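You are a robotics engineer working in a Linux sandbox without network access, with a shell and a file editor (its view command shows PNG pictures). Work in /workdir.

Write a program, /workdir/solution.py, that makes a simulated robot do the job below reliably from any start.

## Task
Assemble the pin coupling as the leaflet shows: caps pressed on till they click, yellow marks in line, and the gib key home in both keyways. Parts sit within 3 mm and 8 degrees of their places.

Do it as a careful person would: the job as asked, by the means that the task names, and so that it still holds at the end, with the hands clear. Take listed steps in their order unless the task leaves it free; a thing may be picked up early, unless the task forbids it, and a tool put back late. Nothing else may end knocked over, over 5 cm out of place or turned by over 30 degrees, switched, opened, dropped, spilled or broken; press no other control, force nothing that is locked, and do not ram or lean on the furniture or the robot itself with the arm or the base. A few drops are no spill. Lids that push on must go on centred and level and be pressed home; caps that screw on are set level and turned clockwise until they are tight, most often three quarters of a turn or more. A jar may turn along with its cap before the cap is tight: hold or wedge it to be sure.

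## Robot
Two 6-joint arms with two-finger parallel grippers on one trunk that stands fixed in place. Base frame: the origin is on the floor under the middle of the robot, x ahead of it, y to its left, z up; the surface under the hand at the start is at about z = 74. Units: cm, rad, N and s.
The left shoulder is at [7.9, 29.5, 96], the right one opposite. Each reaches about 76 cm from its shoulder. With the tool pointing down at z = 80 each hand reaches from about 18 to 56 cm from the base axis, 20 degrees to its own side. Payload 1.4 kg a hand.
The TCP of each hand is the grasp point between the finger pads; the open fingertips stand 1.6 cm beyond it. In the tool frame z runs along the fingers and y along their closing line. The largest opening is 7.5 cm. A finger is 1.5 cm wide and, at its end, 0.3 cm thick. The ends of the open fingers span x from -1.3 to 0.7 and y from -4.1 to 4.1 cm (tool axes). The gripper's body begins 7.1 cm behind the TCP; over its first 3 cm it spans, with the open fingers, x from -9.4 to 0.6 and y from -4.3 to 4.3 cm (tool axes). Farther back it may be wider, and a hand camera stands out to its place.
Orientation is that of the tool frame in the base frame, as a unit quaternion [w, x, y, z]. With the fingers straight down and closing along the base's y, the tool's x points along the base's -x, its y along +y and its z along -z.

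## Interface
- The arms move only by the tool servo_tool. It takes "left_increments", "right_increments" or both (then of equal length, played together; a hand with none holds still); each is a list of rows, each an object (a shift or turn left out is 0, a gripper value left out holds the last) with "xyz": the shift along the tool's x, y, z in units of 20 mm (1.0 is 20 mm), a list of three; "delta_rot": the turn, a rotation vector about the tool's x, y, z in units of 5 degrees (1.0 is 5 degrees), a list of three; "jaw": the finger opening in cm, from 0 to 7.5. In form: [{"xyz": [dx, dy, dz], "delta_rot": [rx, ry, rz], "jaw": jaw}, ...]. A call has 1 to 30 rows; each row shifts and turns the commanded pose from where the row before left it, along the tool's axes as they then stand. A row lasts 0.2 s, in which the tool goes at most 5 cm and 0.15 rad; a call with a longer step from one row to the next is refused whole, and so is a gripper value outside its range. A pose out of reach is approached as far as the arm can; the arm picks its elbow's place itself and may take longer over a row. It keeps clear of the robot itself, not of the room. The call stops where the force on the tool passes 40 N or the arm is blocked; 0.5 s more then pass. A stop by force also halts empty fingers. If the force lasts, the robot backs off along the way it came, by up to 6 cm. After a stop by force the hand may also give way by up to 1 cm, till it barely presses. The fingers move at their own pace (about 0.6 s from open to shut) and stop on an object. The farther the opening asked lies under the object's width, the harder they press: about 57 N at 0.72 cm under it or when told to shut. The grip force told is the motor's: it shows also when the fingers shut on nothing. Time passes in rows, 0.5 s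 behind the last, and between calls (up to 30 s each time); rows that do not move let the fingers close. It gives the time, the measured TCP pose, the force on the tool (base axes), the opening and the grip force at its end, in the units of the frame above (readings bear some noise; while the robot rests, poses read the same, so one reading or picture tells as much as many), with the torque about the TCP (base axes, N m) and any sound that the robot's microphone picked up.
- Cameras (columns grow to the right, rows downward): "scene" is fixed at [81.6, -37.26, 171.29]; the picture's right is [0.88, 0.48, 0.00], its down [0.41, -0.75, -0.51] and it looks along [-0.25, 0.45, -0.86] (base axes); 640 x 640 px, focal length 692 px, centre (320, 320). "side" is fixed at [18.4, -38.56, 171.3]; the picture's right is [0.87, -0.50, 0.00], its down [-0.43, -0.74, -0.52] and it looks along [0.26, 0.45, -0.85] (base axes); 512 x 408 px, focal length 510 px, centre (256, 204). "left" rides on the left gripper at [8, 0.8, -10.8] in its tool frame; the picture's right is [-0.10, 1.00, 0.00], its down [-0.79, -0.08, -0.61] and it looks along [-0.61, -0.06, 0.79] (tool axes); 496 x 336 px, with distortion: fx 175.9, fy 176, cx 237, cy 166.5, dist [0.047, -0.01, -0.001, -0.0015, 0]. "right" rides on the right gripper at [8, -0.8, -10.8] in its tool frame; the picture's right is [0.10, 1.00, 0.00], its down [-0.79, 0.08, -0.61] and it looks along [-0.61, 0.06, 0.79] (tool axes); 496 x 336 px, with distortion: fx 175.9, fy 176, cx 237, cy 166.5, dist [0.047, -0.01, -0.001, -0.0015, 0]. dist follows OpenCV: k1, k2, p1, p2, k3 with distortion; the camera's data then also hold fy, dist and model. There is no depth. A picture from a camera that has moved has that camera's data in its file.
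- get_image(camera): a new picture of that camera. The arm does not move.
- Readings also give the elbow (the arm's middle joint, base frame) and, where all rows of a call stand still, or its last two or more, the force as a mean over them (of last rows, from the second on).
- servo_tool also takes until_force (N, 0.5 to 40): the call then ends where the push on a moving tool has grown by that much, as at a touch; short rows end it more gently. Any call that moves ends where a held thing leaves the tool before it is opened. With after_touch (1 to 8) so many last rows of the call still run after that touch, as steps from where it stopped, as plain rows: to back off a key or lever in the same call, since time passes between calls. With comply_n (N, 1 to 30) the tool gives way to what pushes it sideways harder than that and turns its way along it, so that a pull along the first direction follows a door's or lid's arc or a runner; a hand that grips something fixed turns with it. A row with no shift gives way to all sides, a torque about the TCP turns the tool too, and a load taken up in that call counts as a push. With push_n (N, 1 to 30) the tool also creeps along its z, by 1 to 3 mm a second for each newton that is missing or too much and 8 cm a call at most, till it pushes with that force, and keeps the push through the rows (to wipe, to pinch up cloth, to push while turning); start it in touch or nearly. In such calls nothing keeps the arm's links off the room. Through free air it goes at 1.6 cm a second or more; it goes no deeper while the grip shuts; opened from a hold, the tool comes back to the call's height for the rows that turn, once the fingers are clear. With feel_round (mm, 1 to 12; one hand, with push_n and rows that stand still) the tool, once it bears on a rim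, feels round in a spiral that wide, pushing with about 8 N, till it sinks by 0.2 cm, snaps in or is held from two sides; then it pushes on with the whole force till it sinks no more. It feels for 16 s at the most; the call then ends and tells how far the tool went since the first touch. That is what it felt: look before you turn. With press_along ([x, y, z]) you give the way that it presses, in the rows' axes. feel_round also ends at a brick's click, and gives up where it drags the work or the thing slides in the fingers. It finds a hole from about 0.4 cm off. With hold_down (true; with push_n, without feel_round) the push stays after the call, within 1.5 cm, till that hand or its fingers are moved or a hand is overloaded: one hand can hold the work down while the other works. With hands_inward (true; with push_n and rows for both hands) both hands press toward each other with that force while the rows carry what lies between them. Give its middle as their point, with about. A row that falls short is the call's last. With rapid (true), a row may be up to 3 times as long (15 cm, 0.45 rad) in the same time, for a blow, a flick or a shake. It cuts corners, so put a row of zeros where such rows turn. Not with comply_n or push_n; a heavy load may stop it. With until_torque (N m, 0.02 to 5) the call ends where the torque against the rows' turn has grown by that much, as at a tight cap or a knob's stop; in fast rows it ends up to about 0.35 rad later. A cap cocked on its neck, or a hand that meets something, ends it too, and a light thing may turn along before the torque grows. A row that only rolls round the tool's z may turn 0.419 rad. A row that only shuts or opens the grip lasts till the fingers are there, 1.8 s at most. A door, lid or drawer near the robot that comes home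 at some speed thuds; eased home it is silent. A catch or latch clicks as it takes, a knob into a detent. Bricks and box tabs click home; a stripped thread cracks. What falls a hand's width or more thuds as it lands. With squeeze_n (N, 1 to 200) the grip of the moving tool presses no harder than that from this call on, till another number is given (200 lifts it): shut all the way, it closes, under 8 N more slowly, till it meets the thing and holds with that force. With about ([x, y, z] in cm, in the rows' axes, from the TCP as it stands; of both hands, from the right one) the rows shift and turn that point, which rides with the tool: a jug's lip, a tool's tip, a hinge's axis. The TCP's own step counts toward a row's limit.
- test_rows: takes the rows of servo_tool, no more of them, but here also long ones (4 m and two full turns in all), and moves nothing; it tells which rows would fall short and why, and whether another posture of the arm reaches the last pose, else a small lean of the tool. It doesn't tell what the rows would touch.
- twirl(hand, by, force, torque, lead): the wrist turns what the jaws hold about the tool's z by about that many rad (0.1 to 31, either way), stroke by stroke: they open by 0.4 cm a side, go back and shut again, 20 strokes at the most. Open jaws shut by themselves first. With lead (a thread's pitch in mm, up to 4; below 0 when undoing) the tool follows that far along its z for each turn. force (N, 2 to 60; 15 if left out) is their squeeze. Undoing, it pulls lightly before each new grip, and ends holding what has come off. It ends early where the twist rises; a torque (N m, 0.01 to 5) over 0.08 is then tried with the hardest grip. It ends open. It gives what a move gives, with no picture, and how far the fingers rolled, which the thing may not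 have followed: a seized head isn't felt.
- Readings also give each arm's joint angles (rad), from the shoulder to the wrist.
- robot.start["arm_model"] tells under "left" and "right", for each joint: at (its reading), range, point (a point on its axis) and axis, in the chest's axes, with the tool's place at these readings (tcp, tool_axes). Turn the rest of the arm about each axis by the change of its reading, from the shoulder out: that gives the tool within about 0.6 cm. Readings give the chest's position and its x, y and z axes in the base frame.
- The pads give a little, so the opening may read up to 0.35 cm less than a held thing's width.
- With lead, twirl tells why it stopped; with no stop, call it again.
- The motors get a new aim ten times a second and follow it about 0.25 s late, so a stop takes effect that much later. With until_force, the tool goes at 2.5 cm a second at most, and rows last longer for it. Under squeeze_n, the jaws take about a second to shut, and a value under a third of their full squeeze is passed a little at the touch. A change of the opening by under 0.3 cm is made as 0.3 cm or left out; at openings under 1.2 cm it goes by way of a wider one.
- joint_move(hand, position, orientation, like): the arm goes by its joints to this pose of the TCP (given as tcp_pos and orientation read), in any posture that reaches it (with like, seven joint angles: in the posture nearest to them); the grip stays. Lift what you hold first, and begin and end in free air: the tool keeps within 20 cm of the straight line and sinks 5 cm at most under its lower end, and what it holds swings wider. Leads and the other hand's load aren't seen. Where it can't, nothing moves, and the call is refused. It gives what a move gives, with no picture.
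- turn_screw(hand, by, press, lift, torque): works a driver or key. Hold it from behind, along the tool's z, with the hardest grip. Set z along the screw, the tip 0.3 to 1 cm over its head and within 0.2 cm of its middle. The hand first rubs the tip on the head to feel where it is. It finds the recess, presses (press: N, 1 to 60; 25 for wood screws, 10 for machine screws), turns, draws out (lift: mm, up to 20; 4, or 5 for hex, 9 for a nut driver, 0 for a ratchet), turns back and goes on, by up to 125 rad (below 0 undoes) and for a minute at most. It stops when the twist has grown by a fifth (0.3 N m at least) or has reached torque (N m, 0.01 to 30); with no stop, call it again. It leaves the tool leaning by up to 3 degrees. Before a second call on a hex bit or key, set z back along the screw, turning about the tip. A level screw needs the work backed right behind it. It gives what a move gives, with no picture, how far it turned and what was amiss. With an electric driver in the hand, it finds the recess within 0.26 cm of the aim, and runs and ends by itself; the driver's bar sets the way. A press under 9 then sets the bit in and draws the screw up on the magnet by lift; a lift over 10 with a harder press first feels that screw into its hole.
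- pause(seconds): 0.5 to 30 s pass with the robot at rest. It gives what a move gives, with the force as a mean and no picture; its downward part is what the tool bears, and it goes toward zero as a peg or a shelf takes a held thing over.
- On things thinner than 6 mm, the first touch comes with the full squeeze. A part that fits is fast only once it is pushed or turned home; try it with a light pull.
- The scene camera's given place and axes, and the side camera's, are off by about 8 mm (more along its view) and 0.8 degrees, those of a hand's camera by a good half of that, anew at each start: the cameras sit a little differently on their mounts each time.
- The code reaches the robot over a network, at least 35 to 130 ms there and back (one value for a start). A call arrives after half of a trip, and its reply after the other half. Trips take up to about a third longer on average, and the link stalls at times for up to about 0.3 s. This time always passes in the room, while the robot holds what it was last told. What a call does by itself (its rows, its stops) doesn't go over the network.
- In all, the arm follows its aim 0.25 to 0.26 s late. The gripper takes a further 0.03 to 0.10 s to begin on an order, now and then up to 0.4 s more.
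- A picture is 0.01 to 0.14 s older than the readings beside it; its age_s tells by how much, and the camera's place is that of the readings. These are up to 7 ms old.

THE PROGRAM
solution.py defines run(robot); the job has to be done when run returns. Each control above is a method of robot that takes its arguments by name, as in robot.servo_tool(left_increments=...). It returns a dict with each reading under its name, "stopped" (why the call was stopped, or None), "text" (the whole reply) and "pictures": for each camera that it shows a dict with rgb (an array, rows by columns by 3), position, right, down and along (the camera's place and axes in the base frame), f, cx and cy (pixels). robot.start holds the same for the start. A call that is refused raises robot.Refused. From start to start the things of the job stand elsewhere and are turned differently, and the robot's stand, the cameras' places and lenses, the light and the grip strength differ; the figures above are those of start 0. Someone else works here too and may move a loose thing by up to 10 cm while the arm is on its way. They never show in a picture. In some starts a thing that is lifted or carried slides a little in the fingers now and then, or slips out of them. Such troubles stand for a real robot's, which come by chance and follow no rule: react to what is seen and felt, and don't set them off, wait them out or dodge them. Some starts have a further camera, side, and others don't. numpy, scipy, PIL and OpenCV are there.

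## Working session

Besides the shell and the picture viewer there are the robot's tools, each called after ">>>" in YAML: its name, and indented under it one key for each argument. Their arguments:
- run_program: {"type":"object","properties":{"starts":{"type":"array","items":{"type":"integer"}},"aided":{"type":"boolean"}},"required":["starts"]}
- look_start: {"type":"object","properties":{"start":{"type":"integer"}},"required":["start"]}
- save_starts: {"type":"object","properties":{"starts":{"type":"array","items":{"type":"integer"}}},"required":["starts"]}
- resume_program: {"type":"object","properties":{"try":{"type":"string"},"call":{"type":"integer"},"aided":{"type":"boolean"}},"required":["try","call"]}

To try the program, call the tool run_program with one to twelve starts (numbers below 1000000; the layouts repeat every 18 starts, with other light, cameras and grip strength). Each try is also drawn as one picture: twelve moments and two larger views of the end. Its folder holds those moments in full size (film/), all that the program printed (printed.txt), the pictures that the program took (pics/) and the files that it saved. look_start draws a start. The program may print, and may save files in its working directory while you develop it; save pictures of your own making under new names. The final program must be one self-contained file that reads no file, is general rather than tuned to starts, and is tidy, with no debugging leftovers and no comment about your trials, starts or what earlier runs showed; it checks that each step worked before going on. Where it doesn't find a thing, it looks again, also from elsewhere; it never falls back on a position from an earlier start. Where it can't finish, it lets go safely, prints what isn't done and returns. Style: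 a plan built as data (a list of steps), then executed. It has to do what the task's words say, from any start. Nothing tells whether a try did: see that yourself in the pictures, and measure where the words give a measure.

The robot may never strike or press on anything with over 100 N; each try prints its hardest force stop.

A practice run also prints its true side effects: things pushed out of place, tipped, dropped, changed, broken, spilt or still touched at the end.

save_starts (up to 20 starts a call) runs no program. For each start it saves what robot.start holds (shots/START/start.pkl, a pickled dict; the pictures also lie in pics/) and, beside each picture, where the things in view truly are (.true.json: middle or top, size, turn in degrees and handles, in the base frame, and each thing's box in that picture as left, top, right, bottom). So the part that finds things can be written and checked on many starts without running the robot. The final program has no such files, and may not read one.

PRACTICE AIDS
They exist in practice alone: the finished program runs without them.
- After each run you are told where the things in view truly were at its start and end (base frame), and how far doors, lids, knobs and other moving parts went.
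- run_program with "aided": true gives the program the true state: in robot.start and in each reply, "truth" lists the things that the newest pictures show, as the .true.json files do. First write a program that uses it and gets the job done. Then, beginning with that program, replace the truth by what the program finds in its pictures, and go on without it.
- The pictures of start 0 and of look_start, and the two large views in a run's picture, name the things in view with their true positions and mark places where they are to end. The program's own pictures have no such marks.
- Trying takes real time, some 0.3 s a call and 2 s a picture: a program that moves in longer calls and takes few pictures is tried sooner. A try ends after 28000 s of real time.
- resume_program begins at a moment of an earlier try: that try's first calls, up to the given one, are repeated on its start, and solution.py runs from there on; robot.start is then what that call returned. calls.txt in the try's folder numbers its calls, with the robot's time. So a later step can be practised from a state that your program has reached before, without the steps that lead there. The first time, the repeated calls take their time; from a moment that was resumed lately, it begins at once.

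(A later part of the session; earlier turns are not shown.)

```bash
cd /workdir && cat p/84_lookout.py p/88_work.py p/90_plan.py
```

```text
# ---------------------------------------------------------------- looking round

SURVEY = ((0, 0), (10, 18), (8, 40), (-8, 40), (-10, 20), (-24, 18))     # from the lower half, to each hand's own side
WIDE = ((50, 27), (42, 30), (60, 25), (35, 34), (70, 24))     # a camera's dip in degrees and its distance
CLOSE = ((50, 16), (40, 18), (60, 17), (45, 21), (32, 24))
CAMERA_DIP = rad(52.4)     # of a hand's camera with the fingers straight down
SURE_RATE = 0.55


def way_of(bearing, dip):
    return np.array([math.cos(bearing) * math.cos(dip), math.sin(bearing) * math.cos(dip), -math.sin(dip)])


def looking_at(hand, point, bearing, dip, distance, over, aside):
    """The tool's pose whose camera sees a point along a bearing and dip, that far off the line to the fingers."""
    R = attitude(bearing + aside, CAMERA_DIP + over - dip)
    return pose(point - distance * way_of(bearing, dip) - R @ hand.camera.local[:3, 3], R)


def viewpoint(room, hand, point, bearing, ways):
    """A free pose from which a hand's camera sees a point along a bearing, or None."""
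    for aside, (dip, distance) in product(np.radians([0, 30, -30]), ways):
        T = looking_at(hand, point, bearing, rad(dip), distance, rad(20), aside)
        if hand.leeway_at(angles_of(hand.side, T)) > 0.08 and fingertips(T) > SAFE_HEIGHT and room.hand_gap(T, 7.5) > 2:
            return T
    return None


class Lookout:
    """Takes the cameras to where they see what is needed."""

    def __init__(self, scene, motion):
        self.scene, self.motion = scene, motion
        self.fixed = [name for name in scene.cameras if name not in scene.hands]

    def first_look(self):
        pictures = self.scene.robot.start["pictures"]
        views = [self.scene.picture(name, pictures[name]) for name in self.fixed + list(self.scene.hands) if name in pictures]
        Search(self.scene, views).find([BASE, UPPER], 2, 9)

    def go(self, hand, T):
        """Takes an empty hand to a viewpoint. Returns whether it got there."""
        if T is None or hand.held:
            return False
        try:
            self.motion.travel(hand, T, jaw=7.5)
        except Trouble:
            return False
        return True

    def search(self, stops, swing=0.0):
        """Looks at some points, each with a hand, and brings the scene up to date."""
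        scene = self.scene
        kept = [scene.look(name, keep=True) for name in scene.hands if scene.lost]
        scene.lost.clear()
        try:
            for hand, point in stops:
                if self.go(hand, viewpoint(Room(scene), hand, point, azimuth(point - root_of(hand.side)) + swing, WIDE)):
                    kept.append(scene.look(hand.name, *scene.near(point, 15), keep=True))
            self.motion.park_both()
            Search(scene, [scene.look(name, *scene.things) for name in self.fixed] + kept).find_all()
        finally:
            for view in kept:
                scene.belief.drop(view.frame)

    def survey(self, swing=0.0):
        x, y = self.scene.all(BASE)[0].T[:2, 3] if self.scene.all(BASE) else (50, 0)
        self.search([(hand, np.array([x + dx, y + dy * hand.side, TABLE + 2]))
                     for hand in self.scene.hands.values() for dx, dy in SURVEY], swing)

    def seek_lost(self):
        if self.scene.lost:
            self.search(list(product(self.scene.hands.values(), self.scene.lost)))

    def confirm(self, hand, thing, doubt=0.0):
        """Looks at a part that a hand has come to, and at what stands round it; all may be off by some doubt."""
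        scene = self.scene
        near = [other for other in scene.near(thing.middle, 9) if other.state == "loose"]
        for other in near + scene.racks_under(thing):
            if not other.parent:
                other.loosen(level_spread(other.T, doubt, (20 if other.kind is KEY else 4) * doubt, 0, 0.1 * doubt))
        view = scene.look(hand.name, thing, *near)
        search, rate = Search(scene, [view], thing), view.seen[thing].rate if thing in view.seen else 0.0
        if doubt and not thing.depth and search.rests_otherwise():
            raise Trouble(f"the {thing.kind.name} rests otherwise than it seemed")
        if not rate or (rate < SURE_RATE and search.worth()[0] < GOOD_MERIT):
            scene.lose(thing)
            raise Trouble(f"the {thing.kind.name} isn't where it was")
        return view

    def circle(self, point, *bearings):
        """Brings a camera close to a point again and again, along bearings as new as can be. Yields its hand."""
        room, taken = Room(self.scene), list(bearings)
        places = [(hand, bearing, viewpoint(room, hand, point, bearing, CLOSE))
                  for hand in self.scene.hands.values() for bearing in np.radians(np.arange(0, 360, 30))]
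        places = [place for place in places if place[2] is not None]

        def worth(place):
            hand, bearing, T = place
            return min([1.8] + [abs(wrap(bearing - other)) for other in taken]) - 0.01 * norm((T - hand.T)[:3, 3])

        while places:
            places.sort(key=worth)
            hand, bearing, T = places.pop()
            if self.go(hand, T):
                taken.append(bearing)
                yield hand

    def find_keyway(self, shaft):
        """Looks at a standing shaft from several sides until its keyway shows clearly."""
        scores = np.zeros(len(TURNS))
        for hand in islice(self.circle(carry(shaft.T, (0, 0, 5.5))), 5):
            view = self.confirm(hand, shaft, 0.5)
            scores += keyway_scores(view, shaft, self.scene.blockers(view, SHAFT.shape, shaft.T, shaft))
            if scores.max() > scores[abs(wrap(TURNS - TURNS[scores.argmax()])) > rad(25)].max() + 6:
                break
        off = wrap(TURNS[scores.argmax()] - azimuth(shaft.T[:3, 0]))
        if not shaft.turn_known or abs(off) > rad(12):
            shaft.rebase(spun(off))
            shaft.loosen(spread_of(0, 0, 0, 0, 0, 5))
        shaft.turn_known = True

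    def watch(self, hand, tool, then):
        """Brings the other hand's camera to where it sees the held part from another side, with the tool at a pose."""
        other, room, part = self.motion.other(hand), Room(self.scene), hand.held
        P, balls = tool @ part.local, balls_at(hand, hand.T, tool, then)
        point = carry(P, part.kind.shape.middle)
        ray = unit(point - (tool @ hand.camera.local)[:3, 3])
        blockers = [(hand.shape, tool), (arm_shape(hand.side, angles_of(hand.side, tool)), pose())] + self.scene.placed(part)

        def worth(eye):
            points = carry(P, part.kind.shape.edges(carry(inv(P), eye), 0.25)[0])
            seen = np.ones(len(points), bool)
            for shape, T in blockers:
                if shape.may_hide(T, eye, point, part.kind.shape.radius):
                    seen &= ~shape.hides(carry(inv(T), points), carry(inv(T), eye), shape.slack)
            return seen.mean() * (1.05 - (unit(point - eye) @ ray) ** 2)

        ways = [(worth(point - 22 * way_of(bearing, dip)), bearing, dip)
                for bearing in np.radians(np.arange(0, 360, 15)) for dip in np.radians([20, 32, 45, 60])]
        options = sorted([(score / distance, bearing, dip, distance) for score, bearing, dip in ways
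                          for distance in (17, 20, 24, 29, 35)], reverse=True)
        eye, (right, down, along) = other.camera.T[:3, 3], carry(inv(other.camera.T), point)
        blockers.append((other.shape, other.T))
        present = (abs(right) < along and -0.7 * along < down < 0.2 * along) * worth(eye) / norm(point - eye)
        for score, bearing, dip, distance in options:
            if 0.7 * score <= present:
                return
            for over, aside in np.radians([(12, 35), (12, -35), (24, 0), (24, 25), (24, -25), (0, 42), (0, -42)]):
                T = looking_at(other, point, bearing, dip, distance, over, aside)
                if (other.leeway_at(angles_of(other.side, T)) > 0.08 and balls_gap(balls_at(other, T), balls) > ARM_GAP + 1
                        and fingertips(T) > SAFE_HEIGHT - 1 and room.hand_gap(T, other.width) > TRAVEL_GAP):
                    way = find_way(room, other, hand, T, other.width)
                    if way:
                        self.motion.play(other, way)
                        return
                    break


# ---------------------------------------------------------------- taking parts and putting them in

LINED_UP = 0.1        # how far beside its seat a part may stand before it is pushed in
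HOME = 0.25           # and how far from its place when it is in
PRESS_FORCE = 12.0
TRIES = 16


def centred(hold, grip):
    """A part's pose in the tool frame once the pads have squared and centred it."""
    R = turn(np.cross(grip[:3, 2], unit(grip[:3, 2] * (1, 0, 1)))) @ grip[:3, :3]
    if hold in KEY.holds:
        face = R[:, abs(R[1]).argmax()]
        R = turn(np.cross(face, np.sign(face[1]) * Y)) @ R
    return pose(carry(grip, hold.pinch) * (1, 0, 1) - R @ hold.pinch, R)


def offset(thing, seat):
    """Where a part's foot stands in a seat's frame."""
    return carry(inv(seat.T), thing.T[:3, 3])


def turn_in(thing, seat):
    return azimuth((inv(seat.T) @ thing.T)[:3, 0])


def has_caught(thing, seat):
    return is_upright(thing.T) and -0.8 < offset(thing, seat)[2] < seat.bite and norm(offset(thing, seat)[:2]) < 0.9


def is_aligned(thing, seat):
    return not thing.kind.keyed or abs(turn_in(thing, seat)) < rad(6)


class Worker:
    def __init__(self, robot):
        self.scene = Scene(robot)
        self.motion = Motion(robot, self.scene)
        self.lookout = Lookout(self.scene, self.motion)
        self.attempt = None     # the hand at work and the pose that it is to go to

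    # ---- taking

    def reach_for(self, thing, stance):
        """Brings the open fingers round a part, looking at it on the way."""
        hand, motion = stance.hand, self.motion

        def tool(height=0.0):
            return steadied(hand, shifted(stance.tool(thing.T), height * Z), Z)

        self.attempt = hand, tool()
        motion.travel(hand, hover_of(hand, tool(), stance.lift), tool(), max(stance.opening, stance.grip.hold.width + 2))
        self.lookout.confirm(hand, thing, 0.6)
        motion.line(hand, hover_of(hand, tool(), stance.lift - 0.6), jaw=stance.opening)
        self.lookout.confirm(hand, thing)
        motion.lower(hand, tool(0.3), TOUCH_FORCE + 6, step=0.5)
        for share in (1.0, 0.8, 0.7, 0.7):
            self.scene.look(hand.name, thing)
            miss = (tool() - hand.T)[:3, 3]
            if norm(miss[:2]) < 0.2 and abs(miss[2]) < 0.12:
                break
            motion.line(hand, shifted(tool(), (share - 1) * miss), until_force=TOUCH_FORCE + 6)
        if not thing.depth and 0 < fingertips(tool()) - carry(thing.T, thing.kind.shape.corners)[:, 2].min() < 0.2:
            motion.lower(hand, tool(-0.8), TOUCH_FORCE - 2, step=0.15)
        return norm((hand.T - tool())[:3, 3]) < 0.6

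    def grasp(self, thing, stance):
        hand, hold, kind = stance.hand, stance.grip.hold, thing.kind
        if self.reach_for(thing, stance):
            hand.idle = hand.force
            self.motion.jaw(hand, 0, squeeze_n=kind.squeeze)
        if not hand.grips(hold):
            self.motion.jaw(hand, stance.opening)
            self.motion.rise(hand, 1.0, stance.lift)
            self.scene.lose(thing)
            raise Trouble(f"the fingers missed the {kind.name}")
        thing.rebase(stance.variant)
        spin = 0.5 + deg(math.sqrt(thing.doubt(hand)[5, 5])) * (kind is not KEY)
        thing.reset(centred(hold, inv(hand.T) @ thing.T), spread_of(0.02, 0.02, 0.02, 0.3, 0.3, spin), hand)
        hand.held, hand.hold, thing.state = thing, hold, "held"
        hand.allow_slip(0.08, 1.5, 0.05 + 0.05 * hold.width)

    # ---- putting in

    def observe(self, hand, seat, thing):
        """Looks at a part and its seat with the hand's own camera and, at a seat with a rim, with the other's."""
        if hand.held:
            hand.allow_slip(0.015, 0.3)
        stack = [seat.parent] + self.scene.on(seat.parent) * (seat.parent.kind is PIN) if seat.parent else []
        return [self.scene.look(watcher.name, *stack, thing) for watcher in [hand] + [self.motion.other(hand)] * bool(seat.rims)]

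    def line_up(self, hand, seat, tool, rim):
        """Comes down to just over a rim, looking after each step."""
        for height in [1.0] * bool(norm(offset(hand.held, seat)[:2]) > 0.4) + [0.55, 0.5, 0.45]:
            self.motion.line(hand, tool(rim + height), until_force=TOUCH_FORCE + 6)
            self.observe(hand, seat, hand.held)
            if height < 1 and norm(offset(hand.held, seat)[:2]) < LINED_UP:
                break

    def push(self, hand, seat, force, **options):
        self.motion.press(hand, force, seat.T[:3, 2], **options)
        hand.allow_slip(0.05, 1)
        self.observe(hand, seat, hand.held)

    def insert(self, hand, seat, tool, feel):
        """Lowers the held part into a seat, feeling round on a rim if asked to. Returns whether it has caught."""
        thing, last_rim = hand.held, min(seat.rims, default=0.0)
        for rim in seat.rims:
            self.line_up(hand, seat, tool, rim)
        hand.idle = hand.force
        if seat.parent in self.scene.all(BASE, PIN, UPPER):
            self.scene.begun = [(thing.kind, seat)]
        for force in (TOUCH_FORCE, TOUCH_FORCE + 5):
            self.motion.lower(hand, tool(-1.0), force, up=seat.over(1)[:3, 3] - seat.T[:3, 3])
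            hand.allow_slip(0.05, 1)
            self.observe(hand, seat, thing)
            height = (thing.T - seat.T)[2, 3]
            if height < max(seat.bite, HOME) or abs(height - last_rim) < 0.15:
                break
        if seat.rims and not has_caught(thing, seat) and (feel or height < last_rim - 0.15):
            self.push(hand, seat, PRESS_FORCE, feel_round=3)
        return has_caught(thing, seat) or not seat.rims

    def press_home(self, hand, seat):
        clicks, force = self.motion.clicks, max(seat.force, PRESS_FORCE)
        for more in (0, 5) if seat.force or (seat.rims and offset(hand.held, seat)[2] > HOME / 2) else ():
            self.push(hand, seat, force + more)
            if self.motion.clicks > clicks if seat.clicks else offset(hand.held, seat)[2] < HOME / 2:
                break

    def stance_at(self, hand, seat):
        """How a hand can have its part in a seat or, failing that, deep enough to let go of it."""
        grip, most = Grip(hand.hold, hand.held.local), seat.bite - 0.1 if seat.rims else 1.0
        for care, short in [(care, 0.0) for care in CARES] + [(CARES[-1], most / 2), (CARES[-1], most)]:
            stance = Planner(self.scene, hand.held, care).put(hand, grip, seat, short)
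            if stance:
                return stance
        raise Trouble(f"no room to put the {hand.held.kind.name} in as it is held")

    def put(self, hand, seat):
        """Takes the held part to a seat and leaves it there."""
        thing, motion, pushes = hand.held, self.motion, 0

        def tool(height):
            return steadied(hand, seat.over(height) @ stance.variant @ inv(thing.local), thing.local[:3, 3])

        for _ in range(5):
            stance = self.stance_at(hand, seat)
            self.attempt = hand, tool(0)
            motion.travel(hand, hover_of(hand, tool(0), stance.lift), tool(0))
            if seat.rims:
                self.lookout.watch(hand, tool(min(seat.rims)), tool(0))
            self.observe(hand, seat, thing)
            if norm(twist_of(inv(stance.grip.local) @ thing.local) * (1, 1, 1, 3, 3, 0)) > 0.5:
                continue
            if self.insert(hand, seat, tool, feel=pushes > 0):
                self.press_home(hand, seat)
                return self.let_go(hand, seat, stance)
            height, pushes = offset(thing, seat)[2], pushes + 1
            motion.rise(hand, seat.depth + 0.4 - height, max(stance.lift - height, 1.0))
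            hand.allow_slip(0.05, 1, 0.1)
            if pushes == 2:
                self.scene.shunned.append(self.attempt)
            elif pushes > 2:
                break
        raise Trouble(f"the {thing.kind.name} doesn't go in")

    def let_go(self, hand, seat, stance):
        """Opens the fingers, lifts them clear and looks whether the part has stayed."""
        thing, place = hand.held, seat.turned(turn_in(hand.held, seat))
        if seat.lean:
            self.motion.line(hand, place.leant(0.85).over(0.15) @ inv(thing.local), partly=True, until_force=TOUCH_FORCE + 6)
        hand.held, thing.state = None, "loose"
        self.settle(thing, place.leant())
        if seat.parent in self.scene.all(*RACKS):
            seat.parent.loosen(level_spread(seat.parent.T, 0.1, 0.5, 0, 0))
        if seat.parent in self.scene.all(PIN):
            seat.parent.loosen(spread_of(0.01, 0.01, 0, PIN.wobble, PIN.wobble, 0))
        self.motion.jaw(hand, stance.opening)
        self.motion.rise(hand, 1.0, stance.lift)
        if not self.has_stayed(hand, thing, place):
            self.scene.lose(thing)
            raise Trouble(f"the {thing.kind.name} hasn't stayed in its place")
        if thing.kind is SHAFT and is_upright(thing.T):
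            self.lookout.find_keyway(thing)

    def settle(self, thing, place):
        """Takes a part to be at rest in a place."""
        room = deg(place.lean) / 6
        spread = level_spread(place.T, 0.03 * (1 + room) if place.rims else 0.3, 2 + room, thing.kind.wobble + room, 0.12)
        thing.reset(place.local, spread, place.parent)
        thing.depth = place.depth

    def has_stayed(self, hand, thing, place):
        """Whether a part shows in its place from two sides."""
        own, *others = views = self.observe(hand, place, thing)
        merit = self.judge(views, thing, place)
        if merit > CLEAR_MERIT and all(Search(self.scene, [view], thing).worth()[0] > GOOD_MERIT for view in others):
            return True
        for viewer in islice(self.lookout.circle(thing.middle, azimuth(thing.middle - own.eye)), 2):
            merit = self.judge([self.scene.look(viewer.name, thing)], thing, place)
            if merit > CLEAR_MERIT:
                break
        return merit > DOUBTFUL_MERIT

    def judge(self, views, thing, place):
        """How well some pictures bear out a part in its place, or else leaning, higher up or turned; it is taken to be there."""
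        search = Search(self.scene, views, thing)
        merit = search.worth()[0]
        others = place.leanings() + (place.heights() if merit < SURE_MERIT else [])
        others += [place.turned(quarter * math.pi / 2) for quarter in (1, 2, 3) if thing.kind.mark]
        rival, other = search.best_of(thing.kind, others)
        if rival > max(merit + 0.15, CLEAR_MERIT):
            self.settle(thing, other)
            return rival
        return merit

    def set_down(self, hand):
        """Stands or lays the held part where there is room for it."""
        planner, grip = Planner(self.scene, hand.held), Grip(hand.hold, hand.held.local)
        on_table = [place for place in planner.stands(anyhow=True) if not place.rims]
        for places, short in ((planner.stands(), 0.0), (planner.beds(), 0.0), (on_table + planner.beds(), 1.0)):
            for place in places:
                stance = planner.put(hand, grip, place, short)
                if stance and self.scene.failures(hand, stance.tool(place.T)) < 0.5:
                    return self.put(hand, place)
        raise GiveUp(f"no place for the {hand.held.kind.name}")

    # ---- whole steps

    def choose(self, kind, seat):
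        """The loose part of a kind that is easiest to bring to a seat, and its route."""
        parts = [thing for thing in self.scene.all(kind) if thing.state == "loose"]
        parts.sort(key=lambda thing: (self.scene.doubts(thing), not is_upright(thing.T), norm(thing.middle - seat.T[:3, 3])))
        for care, thing in product(CARES, parts):
            if not thing.turn_known and is_upright(thing.T):
                self.lookout.find_keyway(thing)
            route = Planner(self.scene, thing, care).route(seat)
            if route.pick:
                return thing, route
        return None, None

    def bring(self, thing, route):
        stance = route.pick
        self.grasp(thing, stance)
        self.motion.rise(stance.hand, thing.depth + 0.4, thing.depth + 2, thing.T[:3, 2] if thing.depth else Z)
        self.scene.look(stance.hand.name, thing)
        self.put(stance.hand, route.seat)

    def press_again(self, thing, seat):
        """Grips a part that has caught in its seat anew and presses it on."""
        planner = Planner(self.scene, thing, 0.5)
        stance = next((pick for pick in planner.picks(thing.T, thing.depth) if planner.put(pick.hand, pick.grip, seat)), None)
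        if not stance:
            raise Trouble(f"no room to press the {thing.kind.name} on")
        self.grasp(thing, stance)
        self.press_home(stance.hand, replace(seat, force=max(seat.force, PRESS_FORCE)))
        self.let_go(stance.hand, seat, replace(stance, lift=max(stance.lift, seat.depth + 1.2)))

    def free_hands(self):
        for hand in self.scene.hands.values():
            if hand.held:
                self.set_down(hand)

    def fit_part(self, kind, seat):
        """Brings a part of a kind home in a seat and returns it."""
        clicks, presses, swings = self.motion.clicks, 0, [0.0, 0.5, -0.5]
        self.scene.shunned, self.scene.begun = [], []
        for _ in range(TRIES):
            try:
                self.attempt = None
                self.free_hands()
                self.lookout.seek_lost()
                thing = next((thing for thing in self.scene.all(kind) if has_caught(thing, seat)), None)
                if thing and not thing.turn_known:
                    self.lookout.find_keyway(thing)
                if thing and is_aligned(thing, seat):
                    if norm(offset(thing, seat)) < HOME and (not seat.clicks or self.motion.clicks > clicks or presses > 1):
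                        thing.state = "seated"
                        thing.attach(seat.parent)
                        return thing
                    presses += 1
                    self.press_again(thing, seat)
                    continue
                thing, route = self.choose(kind, seat)
                if thing and (self.scene.doubts(thing) + len(swings) < 5 or not swings):
                    self.bring(thing, route)
                elif swings:
                    self.lookout.survey(swings.pop(0))
                else:
                    raise GiveUp(f"no {kind.name} can be found or reached")
            except Trouble as trouble:
                print(trouble)
                self.scene.shunned += [self.attempt] * bool(self.attempt)
        raise GiveUp(f"the {kind.name} could not be put in")

    def stand_down(self):
        """Lets go of what is held, over the table if there is no better place, and draws both hands back."""
        for action in (self.free_hands, self.free_hands, self.lay_down, self.motion.park_both):
            try:
                action()
            except (Trouble, GiveUp) as trouble:
                print(trouble)

    def lay_down(self):
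        for hand in self.scene.hands.values():
            if hand.held:
                self.motion.lower(hand, shifted(hand.T, (TABLE - fingertips(hand.T)) * Z), TOUCH_FORCE, step=0.5)
                self.scene.forget(hand.held)
                hand.held = None
                self.motion.jaw(hand, hand.width + 1.5)
                self.motion.rise(hand, 4.0, 6.0)


# ---------------------------------------------------------------- the plan

@dataclass
class Step:
    name: str
    kind: Kind
    on: str          # the step whose part carries it
    at: tuple        # its place in that part's frame
    rims: tuple      # the rest is as in Seat
    bite: float
    force: float = 0.0
    clicks: bool = False


PINS = list(enumerate(sorted(PIN_PLACES), 1))
PLAN = [
    Step("centring piece", CENTRING, "lower half", (0, 0, FLANGE_TOP - 0.6), (0.6,), 0.35),
    *[Step(f"pin {i}", PIN, "lower half", (*at, FLANGE_TOP - 1.3), (1.3,), 1.0) for i, at in PINS],
    *[Step(f"washer {i}", WASHER, f"pin {i}", (0, 0, 1.8), (2.7,), 1.7) for i, _ in PINS],
    *[Step(f"buffer {i}", BUFFER, f"pin {i}", (0, 0, 2.2), (2.3,), 1.9, 20) for i, _ in PINS],
    *[Step(f"cap {i}", CAP, f"pin {i}", (0, 0, 3.9), (0.6,), 0.45, 25, clicks=True) for i, _ in PINS],
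    Step("upper half", UPPER, "lower half", (0, 0, FLANGE_TOP + 1.0), (2.75, 1.5), 1.2),
    Step("shaft", SHAFT, "upper half", (0, 0, 0.6), (2.8,), 2.4),
    Step("gib key", KEY, "upper half", (0, 1.02, HUB_TOP - 2.5), (5.9, 2.5), 2.1, 20),
]


def find_base(worker):
    worker.lookout.first_look()
    for swing in (0.0, 0.5, -0.5):
        worker.lookout.survey(swing)
        if worker.scene.all(BASE):
            return worker.scene.all(BASE)[0]
    raise GiveUp("the lower half can't be found")


def carry_out(worker, step, done):
    seat = Seat(done[step.on], pose(step.at), step.rims, step.bite, step.force, step.clicks)
    done[step.name] = worker.fit_part(step.kind, seat)


def run(robot):
    worker, done = Worker(robot), {}
    try:
        done["lower half"] = find_base(worker)
        for step in PLAN:
            carry_out(worker, step, done)
    except GiveUp as reason:
        print(reason)
    finally:
        worker.stand_down()
        left = [step.name for step in PLAN if step.name not in done]
        print("Not done: " + ", ".join(left) if left else "The coupling is assembled.")
```

```bash
cd /workdir && cat p/20_kin.py build.py ed.py; for f in dev/*.py; do echo "## $f"; cat $f; done; cat off.py cap.py rp.py t69.py
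```

```text
# ---------------------------------------------------------------- the arms' geometry

SIDES = {"left": 1, "right": -1}
LINKS = (((6, 0, 96), Z, 0), ((2, 0, 0), Y, 0), ((0, 0, 26.4), Y, -math.pi / 2),
         ((24.5, 0, 6), Y, -math.pi / 2), ((0, 0, -7.4), X, 0), ((0, 0, 0), Z, 0))
UPPER_ARM, FOREARM, FOREARM_BEND = 26.4, math.hypot(24.5, 6), math.atan2(6, 24.5)
WRIST_TO_TCP = np.array([4.4, 0, 16.63])
WRIST_MOTOR = 7.0     # how far it stands out along the fifth joint's axis
LOW = np.array([-2.58, -1.53, -3.0, -1.53, -1.53, -2.05])
HIGH = np.array([2.58, 2.05, 3.05, 1.53, 1.53, 2.05])
DOWN = np.diag([-1.0, 1.0, -1.0])


def root_of(side):
    return np.array([6.0, 30.0 * side, 96.0])


def chain(side, q):
    """The tool's pose at the joint angles q, and each joint's place and axis."""
    p, R, places, axes = 30.0 * side * Y, np.eye(3), [], []
    for (link, axis, zero), angle in zip(LINKS, q):
        p = p + R @ link
        R = R @ turn(axis * (angle + zero))
        places.append(p)
        axes.append(R @ axis)
    return pose(p + R @ DOWN @ WRIST_TO_TCP, R @ DOWN), np.array(places), np.array(axes)


def angles_of(side, T):
    """The joint angles for a tool pose. Beyond the arm's length the elbow comes out bent backward."""
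    wrist = T[:3, 3] - T[:3, :3] @ WRIST_TO_TCP - root_of(side)
    swing = azimuth(wrist)
    M = turn(-swing * Z) @ T[:3, :3] @ DOWN
    pitch = math.atan2(M[0, 2], M[2, 2])
    u, v = math.hypot(*wrist[:2]) - 2 + 7.4 * math.sin(pitch), wrist[2] + 7.4 * math.cos(pitch)
    c = (u * u + v * v - UPPER_ARM ** 2 - FOREARM ** 2) / (2 * UPPER_ARM * FOREARM)
    bend = math.acos(max(c, -1)) if c <= 1 else -math.acosh(c)
    shoulder = math.atan2(u, v) - math.atan2(FOREARM * math.sin(bend), UPPER_ARM + FOREARM * math.cos(bend))
    elbow = bend + FOREARM_BEND
    return np.array([swing, shoulder, elbow, pitch - shoulder - elbow + math.pi,
                     -math.asin(np.clip(M[1, 2], -1, 1)), math.atan2(M[1, 0], M[1, 1])])


def leeway(q):
    """How far the joints are from their limits; the elbow counts by the turn of the hand that it could make up for."""
    bend = q[2] - FOREARM_BEND
    return min((q - LOW).min(), (HIGH - q).min(), 0.27 * bend * abs(bend))


def attitude(heading, tilt):
    """The fingers point down and, by tilt, toward the heading; they close on a level line across it."""
    return turn(heading * Z) @ turn(-tilt * Y) @ DOWN


def tilt_of(T):
    return math.atan2(-T[2, 0], -T[2, 2])


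def sag_rates(places, axes, tool, load):
    """The torque of the arm's weight and its load on joints 2 to 5, each as a share of its usual size."""
    masses = np.array([1.2, 1.0, 0.45, 0.4, 0.7, load])
    centres = np.array([places[1:3].mean(0), places[2:4].mean(0), places[3:5].mean(0),
                        places[4], carry(tool, (-4.4, 0, -9.6)), tool[:3, 3]])
    torques = [0.098 * masses[j - 1:] @ np.cross(centres[j - 1:] - places[j], -Z) @ axes[j] for j in range(1, 5)]
    return np.array(torques) / (8, 5, 1, 1)


def mount_of(side):
    """The hand camera's nominal pose in the tool frame."""
    along = unit(np.array([-0.609, -0.060 * side, 0.791]))
    right = unit(np.cross(along, Z))
    return pose((8, 0.8 * side, -10.8), np.c_[right, np.cross(along, right), along])
import sys,glob,os
def source(dev=()):
    s=''.join(open(f).read() for f in sorted(glob.glob('/workdir/'+os.environ.get('PDIR','p')+'/*.py')))
    return s+''.join('\n\n'+open(f'/workdir/dev/{d}.py').read() for d in dev)
if __name__=='__main__':
    s=source(sys.argv[1:]); compile(s,'solution.py','exec'); open('/workdir/solution.py','w').write(s); print(s.count('\n'),'lines')
def sub(path,a,b):
    path='/workdir/'+(path if '/' in path else 'p/'+path); s=open(path).read(); assert a in s,(path,a); open(path,'w').write(s.replace(a,b,1))
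def between(path,a,b,new):
    path='/workdir/'+(path if '/' in path else 'p/'+path); s=open(path).read(); i=s.index(a); j=s.index(b,i) if b else len(s); open(path,'w').write(s[:i]+new+s[j:])
## dev/goon.py
_carry2, _failed = carry_out, []
def carry_out(worker, step, done):
    if step.on not in done or step.kind in _failed: return
    try: _carry2(worker, step, done)
    except Exception as e:
        if type(e).__name__ == "End": raise
        log("FAILED", step.name, traceback.format_exc() if not isinstance(e, GiveUp) else e); _failed.append(step.kind)
        worker.stand_down()
## dev/log.py
LOG = open("log.txt", "a") if "OFFLINE" not in globals() else sys.stdout
DEV = {}
def log(*a):
    r = DEV["robot"]
    print(f"[{r.n} {r.clock:.0f}s]", *a, file=LOG, flush=True)
def _wrap(cls, name, before=None, after=None):
    f = getattr(cls, name)
    def g(self, *a, **k):
        if before: before(self, *a, **k)
        r = f(self, *a, **k)
        if after: after(self, r, *a, **k)
        return r
    setattr(cls, name, g)
def _sig(t, o): return np.sqrt(np.diag(t.doubt(o)))[:3] * 10
def _st(T): return f"tilt {deg(tilt_of(T)):.0f} head {deg(wrap(azimuth(T[:3, 1]) - math.pi / 2)):.0f}"
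_wrap(Worker, "grasp", before=lambda s, t, st: log("PICK", t.kind.name, t.T[:3, 3], "lying" * (not is_upright(t.T)), st.hand.name, _st(st.tool(t.T)), "open", round(st.opening, 2), "cost", round(st.cost, 1)),
      after=lambda s, r, t, st: log(" picked w", st.hand.width, "F", st.hand.squeeze, "grip err mm/deg", twist_of(inv(st.grip.local) @ t.local) * ([10] * 3 + [57.3] * 3)))
_wrap(Worker, "put", before=lambda s, h, seat: log("PUT", h.held.kind.name, seat.T[:3, 3], seat.rims, seat.parent and seat.parent.kind.name))
_wrap(Worker, "judge", after=lambda s, r, se, t, p: log(" judge", round(r, 2), [round(float(Search(s.scene, [v], t).worth()[0]), 2) for v in se], "at", offset(t, p) * 10, "lean", round(deg(angle_between(t.T[:3, 2], Z)))))
_wrap(Worker, "insert", after=lambda s, r, h, *a, **k: log(" insert ->", r, k))
_wrap(Worker, "press_again", before=lambda s, t, seat: log("AGAIN", t.kind.name, offset(t, seat) * 10))
_wrap(Lookout, "confirm", after=lambda s, v, h, t, *a: log("  confirm", t.T[:3, 3], "rate", round(v.seen[t].rate, 2), "sur", round(v.seen[t].surprise, 1), "sig", _sig(t, h)))
_wrap(Lookout, "find_keyway", after=lambda s, r, t: log(" KEYWAY", round(deg(azimuth(t.T[:3, 1])), 1), "base", round(deg(azimuth(s.scene.all(BASE)[0].T[:3, 1])), 1)))
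def _obs(s, views, h, seat, t):
    o = inv(seat.T) @ t.T
    log("  obs off", seat.T[:3, :3] @ o[:3, 3] * 10, "lean", round(deg(angle_between(o[:3, 2], Z)), 1), ("yaw %.1f" % deg(azimuth(o[:3, 0]))) * t.kind.keyed, "sig", _sig(t, seat.parent),
        " | ".join(" ".join(f"{x.kind.name[:3]}:{f.rate:.2f}/{f.surprise:.0f}" for x, f in v.seen.items() if x in (t, seat.parent) or x.kind is BASE) for v in views))
_wrap(Worker, "observe", after=_obs)
def _call(s, _, h, rows, **k):
    r = DEV["robot"].last
    extra = [l for l in r["text"].split("\n") if not l.split(":")[0].strip() in r and l.strip() and "joints allow" not in l]
    new = {k: v for k, v in r.items() if k not in DEV["robot"].start and k != "stopped" and "allow" not in k and "mean" not in k and "so far" not in k}
    if r["stopped"] or extra or new or "push_n" in k: log("   STOP", k, str(r["stopped"])[:260].replace("the force on the tool changed by as much as was asked; the commanded pose now lies on the row's line, as far along as the tool got", "force"), "F", h.force - h.idle, [e[:200] for e in extra[:4] if e != r["stopped"]], new)
_wrap(Motion, "call", after=_call)
_wrap(Lookout, "watch", after=lambda s, r, h, T, *a: log("  watch from", s.motion.other(h).camera.T[:3, 3] - T[:3, 3], h.name, _st(T)))
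def _things(s, r, *a, **k): log("SEARCHED", [(t.kind.name[:6], t.T[:2, 3].round().astype(int).tolist(), round(float(t.merit), 1)) for t in s.scene.things if t.state != "seated"])
_wrap(Lookout, "search", after=_things)
_wrap(Scene, "forget", before=lambda s, t: log("   forget", t.kind.name, t.T[:3, 3]))
_wrap(Scene, "mind_slide", after=lambda s, r, v, h: r and log("   SLIP", h.held.kind.name, "own" * (v.frame is h.camera)))
_init = Trouble.__init__
Trouble.__init__ = lambda s, *a: (_init(s, *a), log("   TROUBLE", *a))[0]
if "STEPS" in globals(): PLAN = PLAN[:STEPS]
_SHARED = {f"{k.name}{i}": x for k in FIXTURES + PARTS + (LEAFLET,) for i, x in enumerate((k, *k.holds))}
_SHARED.update({c.__name__: c for c in (Worker, Scene, Motion, Lookout, Belief, Frame, Thing, Hand, Seat)})
def save_state(worker, done, path):
    p = pickle.Pickler(open(path, "wb")); ids = {id(v): k for k, v in _SHARED.items()}; ids[id(DEV["robot"])] = "robot"
    p.persistent_id = lambda o: ids.get(id(o)); p.dump((worker, done))
def load_state(f):
    p = pickle.Unpickler(f); p.persistent_load = lambda k: DEV["robot"] if k == "robot" else _SHARED[k]
    return p.load()
_carry = carry_out
def carry_out(worker, step, done):
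    if step.name in done: return
    log("STEP", step.name)
    try:
        if "OFFLINE" not in globals(): save_state(worker, done, f"state_{DEV['robot'].n}_{step.name.replace(' ', '')}.pkl")
    except Exception as e: log("NOSTATE", repr(e))
    _carry(worker, step, done)
_run = run
def run(robot):
    DEV["robot"] = robot = Recorder(robot) if "OFFLINE" not in globals() else robot
    try:
        if "STATE" in globals():
            import base64, io, zlib
            worker, done = load_state(io.BytesIO(zlib.decompress(base64.b64decode(STATE))))
            try:
                for step in PLAN: carry_out(worker, step, done)
            finally: worker.stand_down()
        else: _run(robot)
    except Exception as e:
        if type(e).__name__ == "End": raise
        log(traceback.format_exc()); print("EXC", repr(e))
## dev/rec.py
import pickle, time, traceback, sys
np.set_printoptions(precision=2, suppress=True, linewidth=200)
class Recorder:
    def __init__(s, robot):
        s.robot, s.Refused, s.start, s.f = robot, robot.Refused, robot.start, open("rec.pkl", "wb")
        s.n, s.clock = 0, 0
        s.put("start", {}, robot.start)
    def put(s, name, kw, r):
        r = dict(r)
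        s.clock = r.get("clock", s.clock)
        if r.get("pictures"):
            r["pictures"] = {c: {**p, "rgb": cv2.imencode(".png", p["rgb"], [cv2.IMWRITE_PNG_COMPRESSION, 1])[1]} for c, p in r["pictures"].items()}
        pickle.dump((name, kw, r), s.f); s.f.flush()
    def __getattr__(s, name):
        def call(**kw):
            s.n += 1
            try:
                r = getattr(s.robot, name)(**kw)
            except s.Refused as e:
                s.put(name, kw, {"refused": str(e)}); raise
            s.put(name, kw, r); s.last = r
            return r
        return call
## dev/short.py
STEPS = 3
## dev/small.py
def run(robot):
    robot = Recorder(robot)
    S = Scene(robot); M = Motion(robot, S)
    rng = np.random.default_rng(int(abs(robot.start["left_tcp_pos"][0]) * 1000))
    tilt = rng.choice([10, 25, 35]); reach = {10: 44, 25: 52, 35: 57}[tilt]
    for h in S.hands.values():
        M.travel(h, park_of(h.side))
    for h in S.hands.values():
        M.travel(h, pose((6 + reach, 28 * h.side, 91), attitude(rad(rng.uniform(-25, 25)), rad(tilt))))
    def go(d, rows=1, still=0):
        kw = {}
        for n, h in S.hands.items():
            v = h.T[:3, :3].T @ (d() / rows)
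            kw[n + "_increments"] = [{"xyz": (v / 2).tolist()}] * rows + [{"xyz": [0, 0, 0]}] * still
        M.take(robot.servo_tool(**kw))
    for i in range(10): go(lambda: np.zeros(3))
    for i in range(5): go(lambda: np.zeros(3), 5)
    for i in range(3): M.take(robot.pause(seconds=1))
    for c in range(10):
        go(lambda: 2.4 * Z, 3)
        for k in range(4): go(lambda: np.r_[rng.normal(0, .08, 2) * (c >= 3), -.6], 2)
    for i in range(30): go(lambda: rng.normal(0, .12, 3))
    for i in range(25): go(lambda: rng.normal(0, .12, 3), 1, 4)
## dev/snap.py
if "OFFLINE" not in globals():
    _look, _snaps = Scene.look, open("meta.pkl", "wb")
    def _hook(S, camera, *wanted, **k):
        before = {id(t): t.T.copy() for t in S.things}
        v = _look(S, camera, *wanted, **k)
        pickle.dump(dict(n=DEV["robot"].n, camera=camera, T=v.frame.T.copy(), colour=v.table_colour,
            things=[dict(kind=t.kind.name, T=t.T.copy(), before=before.get(id(t)), state=t.state, wanted=t in wanted, id=id(t), merit=t.merit, doubt=t.doubt(v.frame) if t in wanted or not t.kind.holds else None,
                         fit=(v.shown(v.seen[t]), v.seen[t].rate, v.seen[t].surprise) if t in v.seen else None) for t in S.things],
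            hands={n: dict(T=h.T.copy(), q=h.q.copy(), true_q=h.true_q.copy(), width=h.width, play=h.play.copy(), errors=h.errors.copy(), held=h.held and id(h.held), force=h.force) for n, h in S.hands.items()}), _snaps)
        _snaps.flush()
        return v
    Scene.look = _hook
## dev/survey.py
def run(robot):
    robot = Recorder(robot)
    S = Scene(robot); M = Motion(robot, S)
    views = [S.picture(c, robot.start["pictures"][c]) for c in ("scene", "side", "left", "right") if c in robot.start["pictures"]]
    Search(S, views).find([BASE, UPPER], 2, 9)
    base = S.all(BASE)[0]
    for hand in S.hands.values():
        M.travel(hand, park_of(hand.side))
    for hand in S.hands.values():
        for dx, dy in ((0, 0), (-10, 20), (10, 18), (8, 40), (-8, 40)):
            p = np.array([base.T[0, 3] + dx, base.T[1, 3] + dy * hand.side, TABLE + 2])
            b = azimuth(p - root_of(hand.side))
            for dip, dist in ((50, 27), (42, 30), (60, 25), (35, 34), (70, 24)):
                T = looking_at(hand, p, b, rad(dip), dist)
                if hand.leeway_at(angles_of(hand.side, T)) > 0.1 and Room(S).hand_gap(T, 7.5) > 2 and T[2, 3] > 87:
                    t0 = M.reply["clock"] if "clock" in M.reply else 0
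                    M.travel(hand, T)
                    e = twist_of(inv(T) @ hand.T)
                    v = S.picture(hand.name); S.sight_fingers(v, hand); f = S.sight(v, base)
                    print(hand.name, dx, dy, dip, round(M.reply["clock"] - t0, 1), e[:3], bool(f), file=open("log.txt", "a"))
                    break
        M.travel(hand, park_of(hand.side))
    for c in ("scene", "side"):
        if c in S.cameras: S.picture(c)
import sys,pickle,json,time
sys.path.insert(0,'/workdir')
from build import source
from tools import sheet
exec(compile(source(),'solution.py','exec'))
open('/workdir/v/solution.py','w').write(source())
np.set_printoptions(precision=2,suppress=True,linewidth=200)
def draw(view,placed,S=2,box=None,flip=False,blockers=None,colour=(0,255,0)):
    im=(255*(view.rgb/255.)**0.7).astype(np.uint8)
    x0,y0,x1,y1=box or (0,0,*view.size)
    x0,y0=max(int(x0),0),max(int(y0),0)
    im=np.ascontiguousarray(im[y0:int(y1),x0:int(x1)])
    if S>20: S=S/max(im.shape[:2])
    im=cv2.resize(im,None,fx=S,fy=S,interpolation=cv2.INTER_CUBIC)
    for sh,T in placed:
        if not(sh.rims or sh.lines): continue
        l=view.outline(sh,T,view.before(sh,T,[x for x in (blockers or placed) if x[0] is not sh or not np.allclose(x[1],T)]),max(1.0,5/S))
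        for u in l.uv: cv2.circle(im,tuple((((u-[x0,y0]+0.5)*S-0.5)*16).astype(int).tolist()),10,colour,-1,cv2.LINE_AA,4)
    return im[::-1,::-1] if flip else im
def around(view,p,r):
    u=view.pixels(np.array(p,float)); k=view.scale(np.array(p,float))*r
    return (u[0]-k,u[1]-k,u[0]+k,u[1]+k)
class R: pass
NAMES={'drive pin':PIN,'brass pin washer':WASHER,'rubber buffer':BUFFER,'keywayed shaft':SHAFT,'gib key':KEY,'centring piece':CENTRING,'upper coupling half':UPPER}
def truth_of(i):
    out=[]
    for c in ('scene','side','left','right'):
        try: T=json.load(open(f'/workdir/shots/{i}/pics/000_{c}.true.json'))['things']
        except FileNotFoundError: continue
        for t in T:
            if not any(o['name']==t['name'] and o['centre']==t['centre'] for o in out): out.append(t)
    return out
def report(S,truth):
    txt=[];worst=0
    pairs=[(min(S.all(NAMES.get(t['name'],CAP)),key=lambda x:norm(x.middle-t['centre'])).middle,t['centre']) for t in truth if S.all(NAMES.get(t['name'],CAP))]
    pairs=np.array([p for p in pairs if norm(p[0]-p[1])<3]); M=np.eye(4)
    if len(pairs)>2:
        for _ in range(3):
            a,b=pairs[:,0,:2],pairs[:,1,:2]; w=1/(0.1+norm(carry(M,pairs[:,0])[:,:2]-b,axis=1)**2); ca,cb=w@a/w.sum(),w@b/w.sum()
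            an=math.atan2(w@((a-ca)[:,0]*(b-cb)[:,1]-(a-ca)[:,1]*(b-cb)[:,0]),w@((a-ca)*(b-cb)).sum(1))
            M=pose(np.r_[cb,0])@pose(R=turn(an*Z))@pose(-np.r_[ca,0])
    truth=[{**t,'centre':carry(inv(M),t['centre']).round(2),'yaw':t['yaw']-deg(azimuth(M[:3,0]))} for t in truth]
    for t in truth:
        k=NAMES.get(t['name'],CAP); c=[x for x in S.all(k)]
        if not c: txt.append(f"no {k.name}"); continue
        x=min(c,key=lambda x:norm(x.middle-t['centre'])); d=norm(x.middle-t['centre']); tilt=deg(angle_between(x.T[:3,2],Z))
        if d>1.2: txt.append(f"miss {k.name} {t['centre']} tilt {t['tilt']}"); continue
        worst=max(worst,d)
        if abs(tilt-t['tilt'])>8 and not(k.two_way and abs(180-tilt-t['tilt'])<8): txt.append(f"tilt {k.name} {tilt:.0f} vs {t['tilt']}")
        if k in(UPPER,KEY) or (k is SHAFT and x.turn_known):
            e=deg(wrap(azimuth(x.T[:3,1])-rad(t['yaw'])))
            if abs(e)>4: txt.append(f"yaw {k.name} {e:.0f}")
    lack={k.name:k.count-len(S.all(k)) for k in FIXTURES+PARTS+(LEAFLET,) if len(S.all(k))!=k.count}
    return f"worst {worst:.2f} lack {lack} {txt} low {[(t.kind.name,round(float(t.merit),2)) for t in S.things if t.merit<1.3]}"
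def load(path):
    out=[]
    with open(path+'/rec.pkl','rb') as f:
        while True:
            try: name,kw,r=pickle.load(f)
            except (EOFError,pickle.UnpicklingError): return out
            out.append((name,kw,r))
def unpack(r):
    r=dict(r)
    if r.get('pictures'): r['pictures']={c:{**p,'rgb':cv2.imdecode(p['rgb'],cv2.IMREAD_COLOR)} for c,p in r['pictures'].items()}
    return r
class Fake:
    "kinematic stand-in: rows are followed exactly; pictures are the start's"
    class Refused(Exception): pass
    def __init__(s,start):
        s.start=start; s.r={k:v for k,v in start.items() if k!='pictures'}; s.T={}
        for n in SIDES:
            w,x,y,z=start[n+'_orientation']; s.T[n]=pose(start[n+'_tcp_pos'],Rotation.from_quat([x,y,z,w]).as_matrix())
    def get_image(s,camera): return {'pictures':{camera:s.start['pictures'][camera]}}
    def servo_tool(s,**kw):
        for n in SIDES:
            for row in kw.get(n+'_increments',[]):
                d=np.r_[np.array(row.get('xyz',[0,0,0]))*2,np.radians(np.array(row.get('delta_rot',[0,0,0]))*5)]
                assert norm(d[:3])<5 and norm(d[3:])<.15,d
                s.T[n]=s.T[n]@twist(d); s.r['clock']+=.2
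                if 'jaw' in row: s.r[n+'_grip_width']=row['jaw']
            x,y,z,w=Rotation.from_matrix(s.T[n][:3,:3]).as_quat(); s.r[n+'_orientation']=[w,x,y,z]; s.r[n+'_tcp_pos']=s.T[n][:3,3].tolist()
        s.r['clock']+=.5
        return dict(s.r)
KINDS={k.name:k for k in FIXTURES+PARTS+(LEAFLET,)}
def snaps(path):
    import os
    if os.path.exists(path+'/snap.pkl'): return pickle.load(open(path+'/snap.pkl','rb'))
    rec,out=load(path),[]
    with open(path+'/meta.pkl','rb') as f:
        while True:
            try: s=pickle.load(f)
            except (EOFError,pickle.UnpicklingError): return out
            r=rec[s['n']][2]; out.append({**s,'picture':r['pictures'][s['camera']],'truth':r.get('truth')})
def view_of(s):
    f=R(); f.T=s['T']; v=View({**s['picture'],'rgb':cv2.imdecode(s['picture']['rgb'],cv2.IMREAD_COLOR)},f); v.table_colour=s['colour']
    v.placed=[(KINDS[t['kind']].shape,t['T']) for t in s['things']]
    v.hands=[(gripper(round(h['width'],2)),h['T']) for h in s['hands'].values()]
    return v
def crop(s,p=None,r=3,S=320,outline=True):
    v=view_of(s)
    if p is None: p=[carry(t['T'],KINDS[t['kind']].shape.middle) for t in s['things'] if t['wanted']][-1]
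    return draw(v,v.placed+v.hands if outline else [],S,around(v,p,r),flip=s['camera'] in SIDES)
def load_pk(path):
    sh={f"{k.name}{i}":x for k in FIXTURES+PARTS+(LEAFLET,) for i,x in enumerate((k,*k.holds))}
    p=pickle.Unpickler(open(path,'rb')); p.persistent_load=lambda k: None if k=='robot' else sh[k] if k in sh else globals()[k]
    return p.load()
"cap.py RUN step a b : replay from that step's saved state; dump scene and views of every search between calls a and b"
import sys,glob,pickle,rp,io
def dumper(ns,f):
    shared=dict(ns['_SHARED']); shared.update({n:ns[n] for n in ('View','Fit','Shape','Hull','Drum','Outline')})
    ids={id(v):k for k,v in shared.items()}; ids[id(ns['DEV']['robot'])]='robot'
    p=pickle.Pickler(f); p.persistent_id=lambda o: ids.get(id(o)); return p
def from_step(run,step,upto=10**9,src=None):
    path=glob.glob(f'runs/{run}/state_*_{step}.pkl')[0]; n=int(path.split('state_')[1].split('_')[0])
    ns=rp.replay('runs/'+run,upto,src=src); rob=ns['ROBOT']; ns['DEV']['robot']=rob
    for _ in range(n): pickle.load(rob.f)
    rob.n=n; worker,done=ns['load_state'](open(path,'rb'))
    def go():
        try:
            names=[s.name.replace(' ','') for s in ns['PLAN']]
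            for s in ns['PLAN'][names.index(step):]: ns['carry_out'](worker,s,done)
        except rp.End: pass
    return ns,worker,go
if __name__=='__main__':
    run,step,a,b=sys.argv[1],sys.argv[2],int(sys.argv[3]),int(sys.argv[4])
    ns,worker,go=from_step(run,step,b); f0=ns['Search'].find_all
    def hook(s):
        n=ns['ROBOT'].n
        if n>=a:
            with open(f'v/search_{run}_{n}.pkl','wb') as f: dumper(ns,f).dump((s.scene,s.views))
            print('saved',n,len(s.views))
        f0(s)
    ns['Search'].find_all=hook; go()
"replay(path) -> namespace of that run's own program; ns['go']() plays it"
import sys,pickle,io
import numpy as np,cv2
class End(Exception): pass
class Replay:
    class Refused(Exception): pass
    def __init__(s,path,upto=10**9):
        s.f=open(path+'/rec.pkl','rb'); s.n=0; s.clock=0; s.upto=upto; s.start=s.next('start',{}); s.n=0
    def next(s,want,kw):
        try: name,k,r=pickle.load(s.f)
        except (EOFError,pickle.UnpicklingError): raise End()
        s.n+=1
        if s.n>s.upto: raise End()
        if name!=want or (name=='get_image' and k!=kw): print('DIVERGED at',s.n,name,k if name=='get_image' else '',want); raise End()
        if 'refused' in r: raise s.Refused(r['refused'])
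        r=dict(r); s.clock=r.get('clock',s.clock); s.kw=k
        if r.get('pictures'): r['pictures']={c:{**p,'rgb':cv2.imdecode(p['rgb'],cv2.IMREAD_COLOR)} for c,p in r['pictures'].items()}
        s.last=r
        return r
    def __getattr__(s,name): return lambda **kw: s.next(name,kw)
def replay(path,upto=10**9,quiet=True,src=None):
    ns={'OFFLINE':True,'__name__':'sol'}
    import types; m=types.ModuleType('sol'); m.__dict__.update(ns); sys.modules['sol']=m; ns=m.__dict__
    exec(compile(src or open(path+'/solution.py').read(),path+'/solution.py','exec'),ns)
    if quiet: ns['LOG']=io.StringIO(); ns['print']=lambda *a,**k:None
    rob=ns['ROBOT']=Replay(path,upto)
    def go():
        try: ns['run'](rob)
        except End: pass
    ns['go']=go
    return ns
def snapshots(path,upto=10**9):
    "what each look had: picture, camera pose, things, hands"
    ns=replay(path,upto); out=[]; look=ns['Scene'].look; rob=ns['ROBOT']
    def hook(S,camera,*wanted,**k):
        before={id(t):t.T.copy() for t in S.things}
        v=look(S,camera,*wanted,**k); p=dict(rob.last['pictures'][camera]); p['rgb']=cv2.imencode('.png',p['rgb'])[1]
        out.append(dict(n=rob.n,camera=camera,picture=p,T=v.frame.T.copy(),colour=v.table_colour,truth=rob.last.get('truth'),
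            things=[dict(kind=t.kind.name,T=t.T.copy(),before=before.get(id(t)),state=t.state,wanted=t in wanted,id=id(t),doubt=t.doubt(v.frame),fit=(v.seen[t].seen,v.seen[t].rate,v.seen[t].surprise) if t in v.seen else None) for t in S.things],
            hands={n:dict(T=h.T.copy(),q=h.q.copy(),true_q=h.true_q.copy(),width=h.width,play=h.play.copy(),errors=h.errors.copy(),held=h.held and id(h.held),force=h.force) for n,h in S.hands.items()}))
        return v
    ns['Scene'].look=hook; ns['go']()
    pickle.dump(out,open(path+'/snap.pkl','wb'))
if __name__=='__main__':
    for p in sys.argv[1:]: snapshots(p); print(p,'ok')
from off import *
S,views=load_pk(sys.argv[1]); kind=KINDS[sys.argv[2]]
for t in S.all(kind):
    if t.state!='loose': continue
    print(t.T[:3,3],t.T[:3,2],'merit %.2f'%t.merit,S.doubts(t))
    for care in CARES:
        P=Planner(S,t,care); t0=time.time(); pk=P.picks(t.T,0)
        print(care,len(pk),[(p.hand.name[0],round(deg(tilt_of(p.tool(t.T)))),round(deg(azimuth(p.tool(t.T)[:3,1]))-90),round(p.cost,1)) for p in pk[:12]],'spots',len(P.free_spots))
        r=P.to_stand(pk); print('  ->',r.cost,r.pick and r.seat.T[:3,2:].T,'%.1fs'%(time.time()-t0))
```

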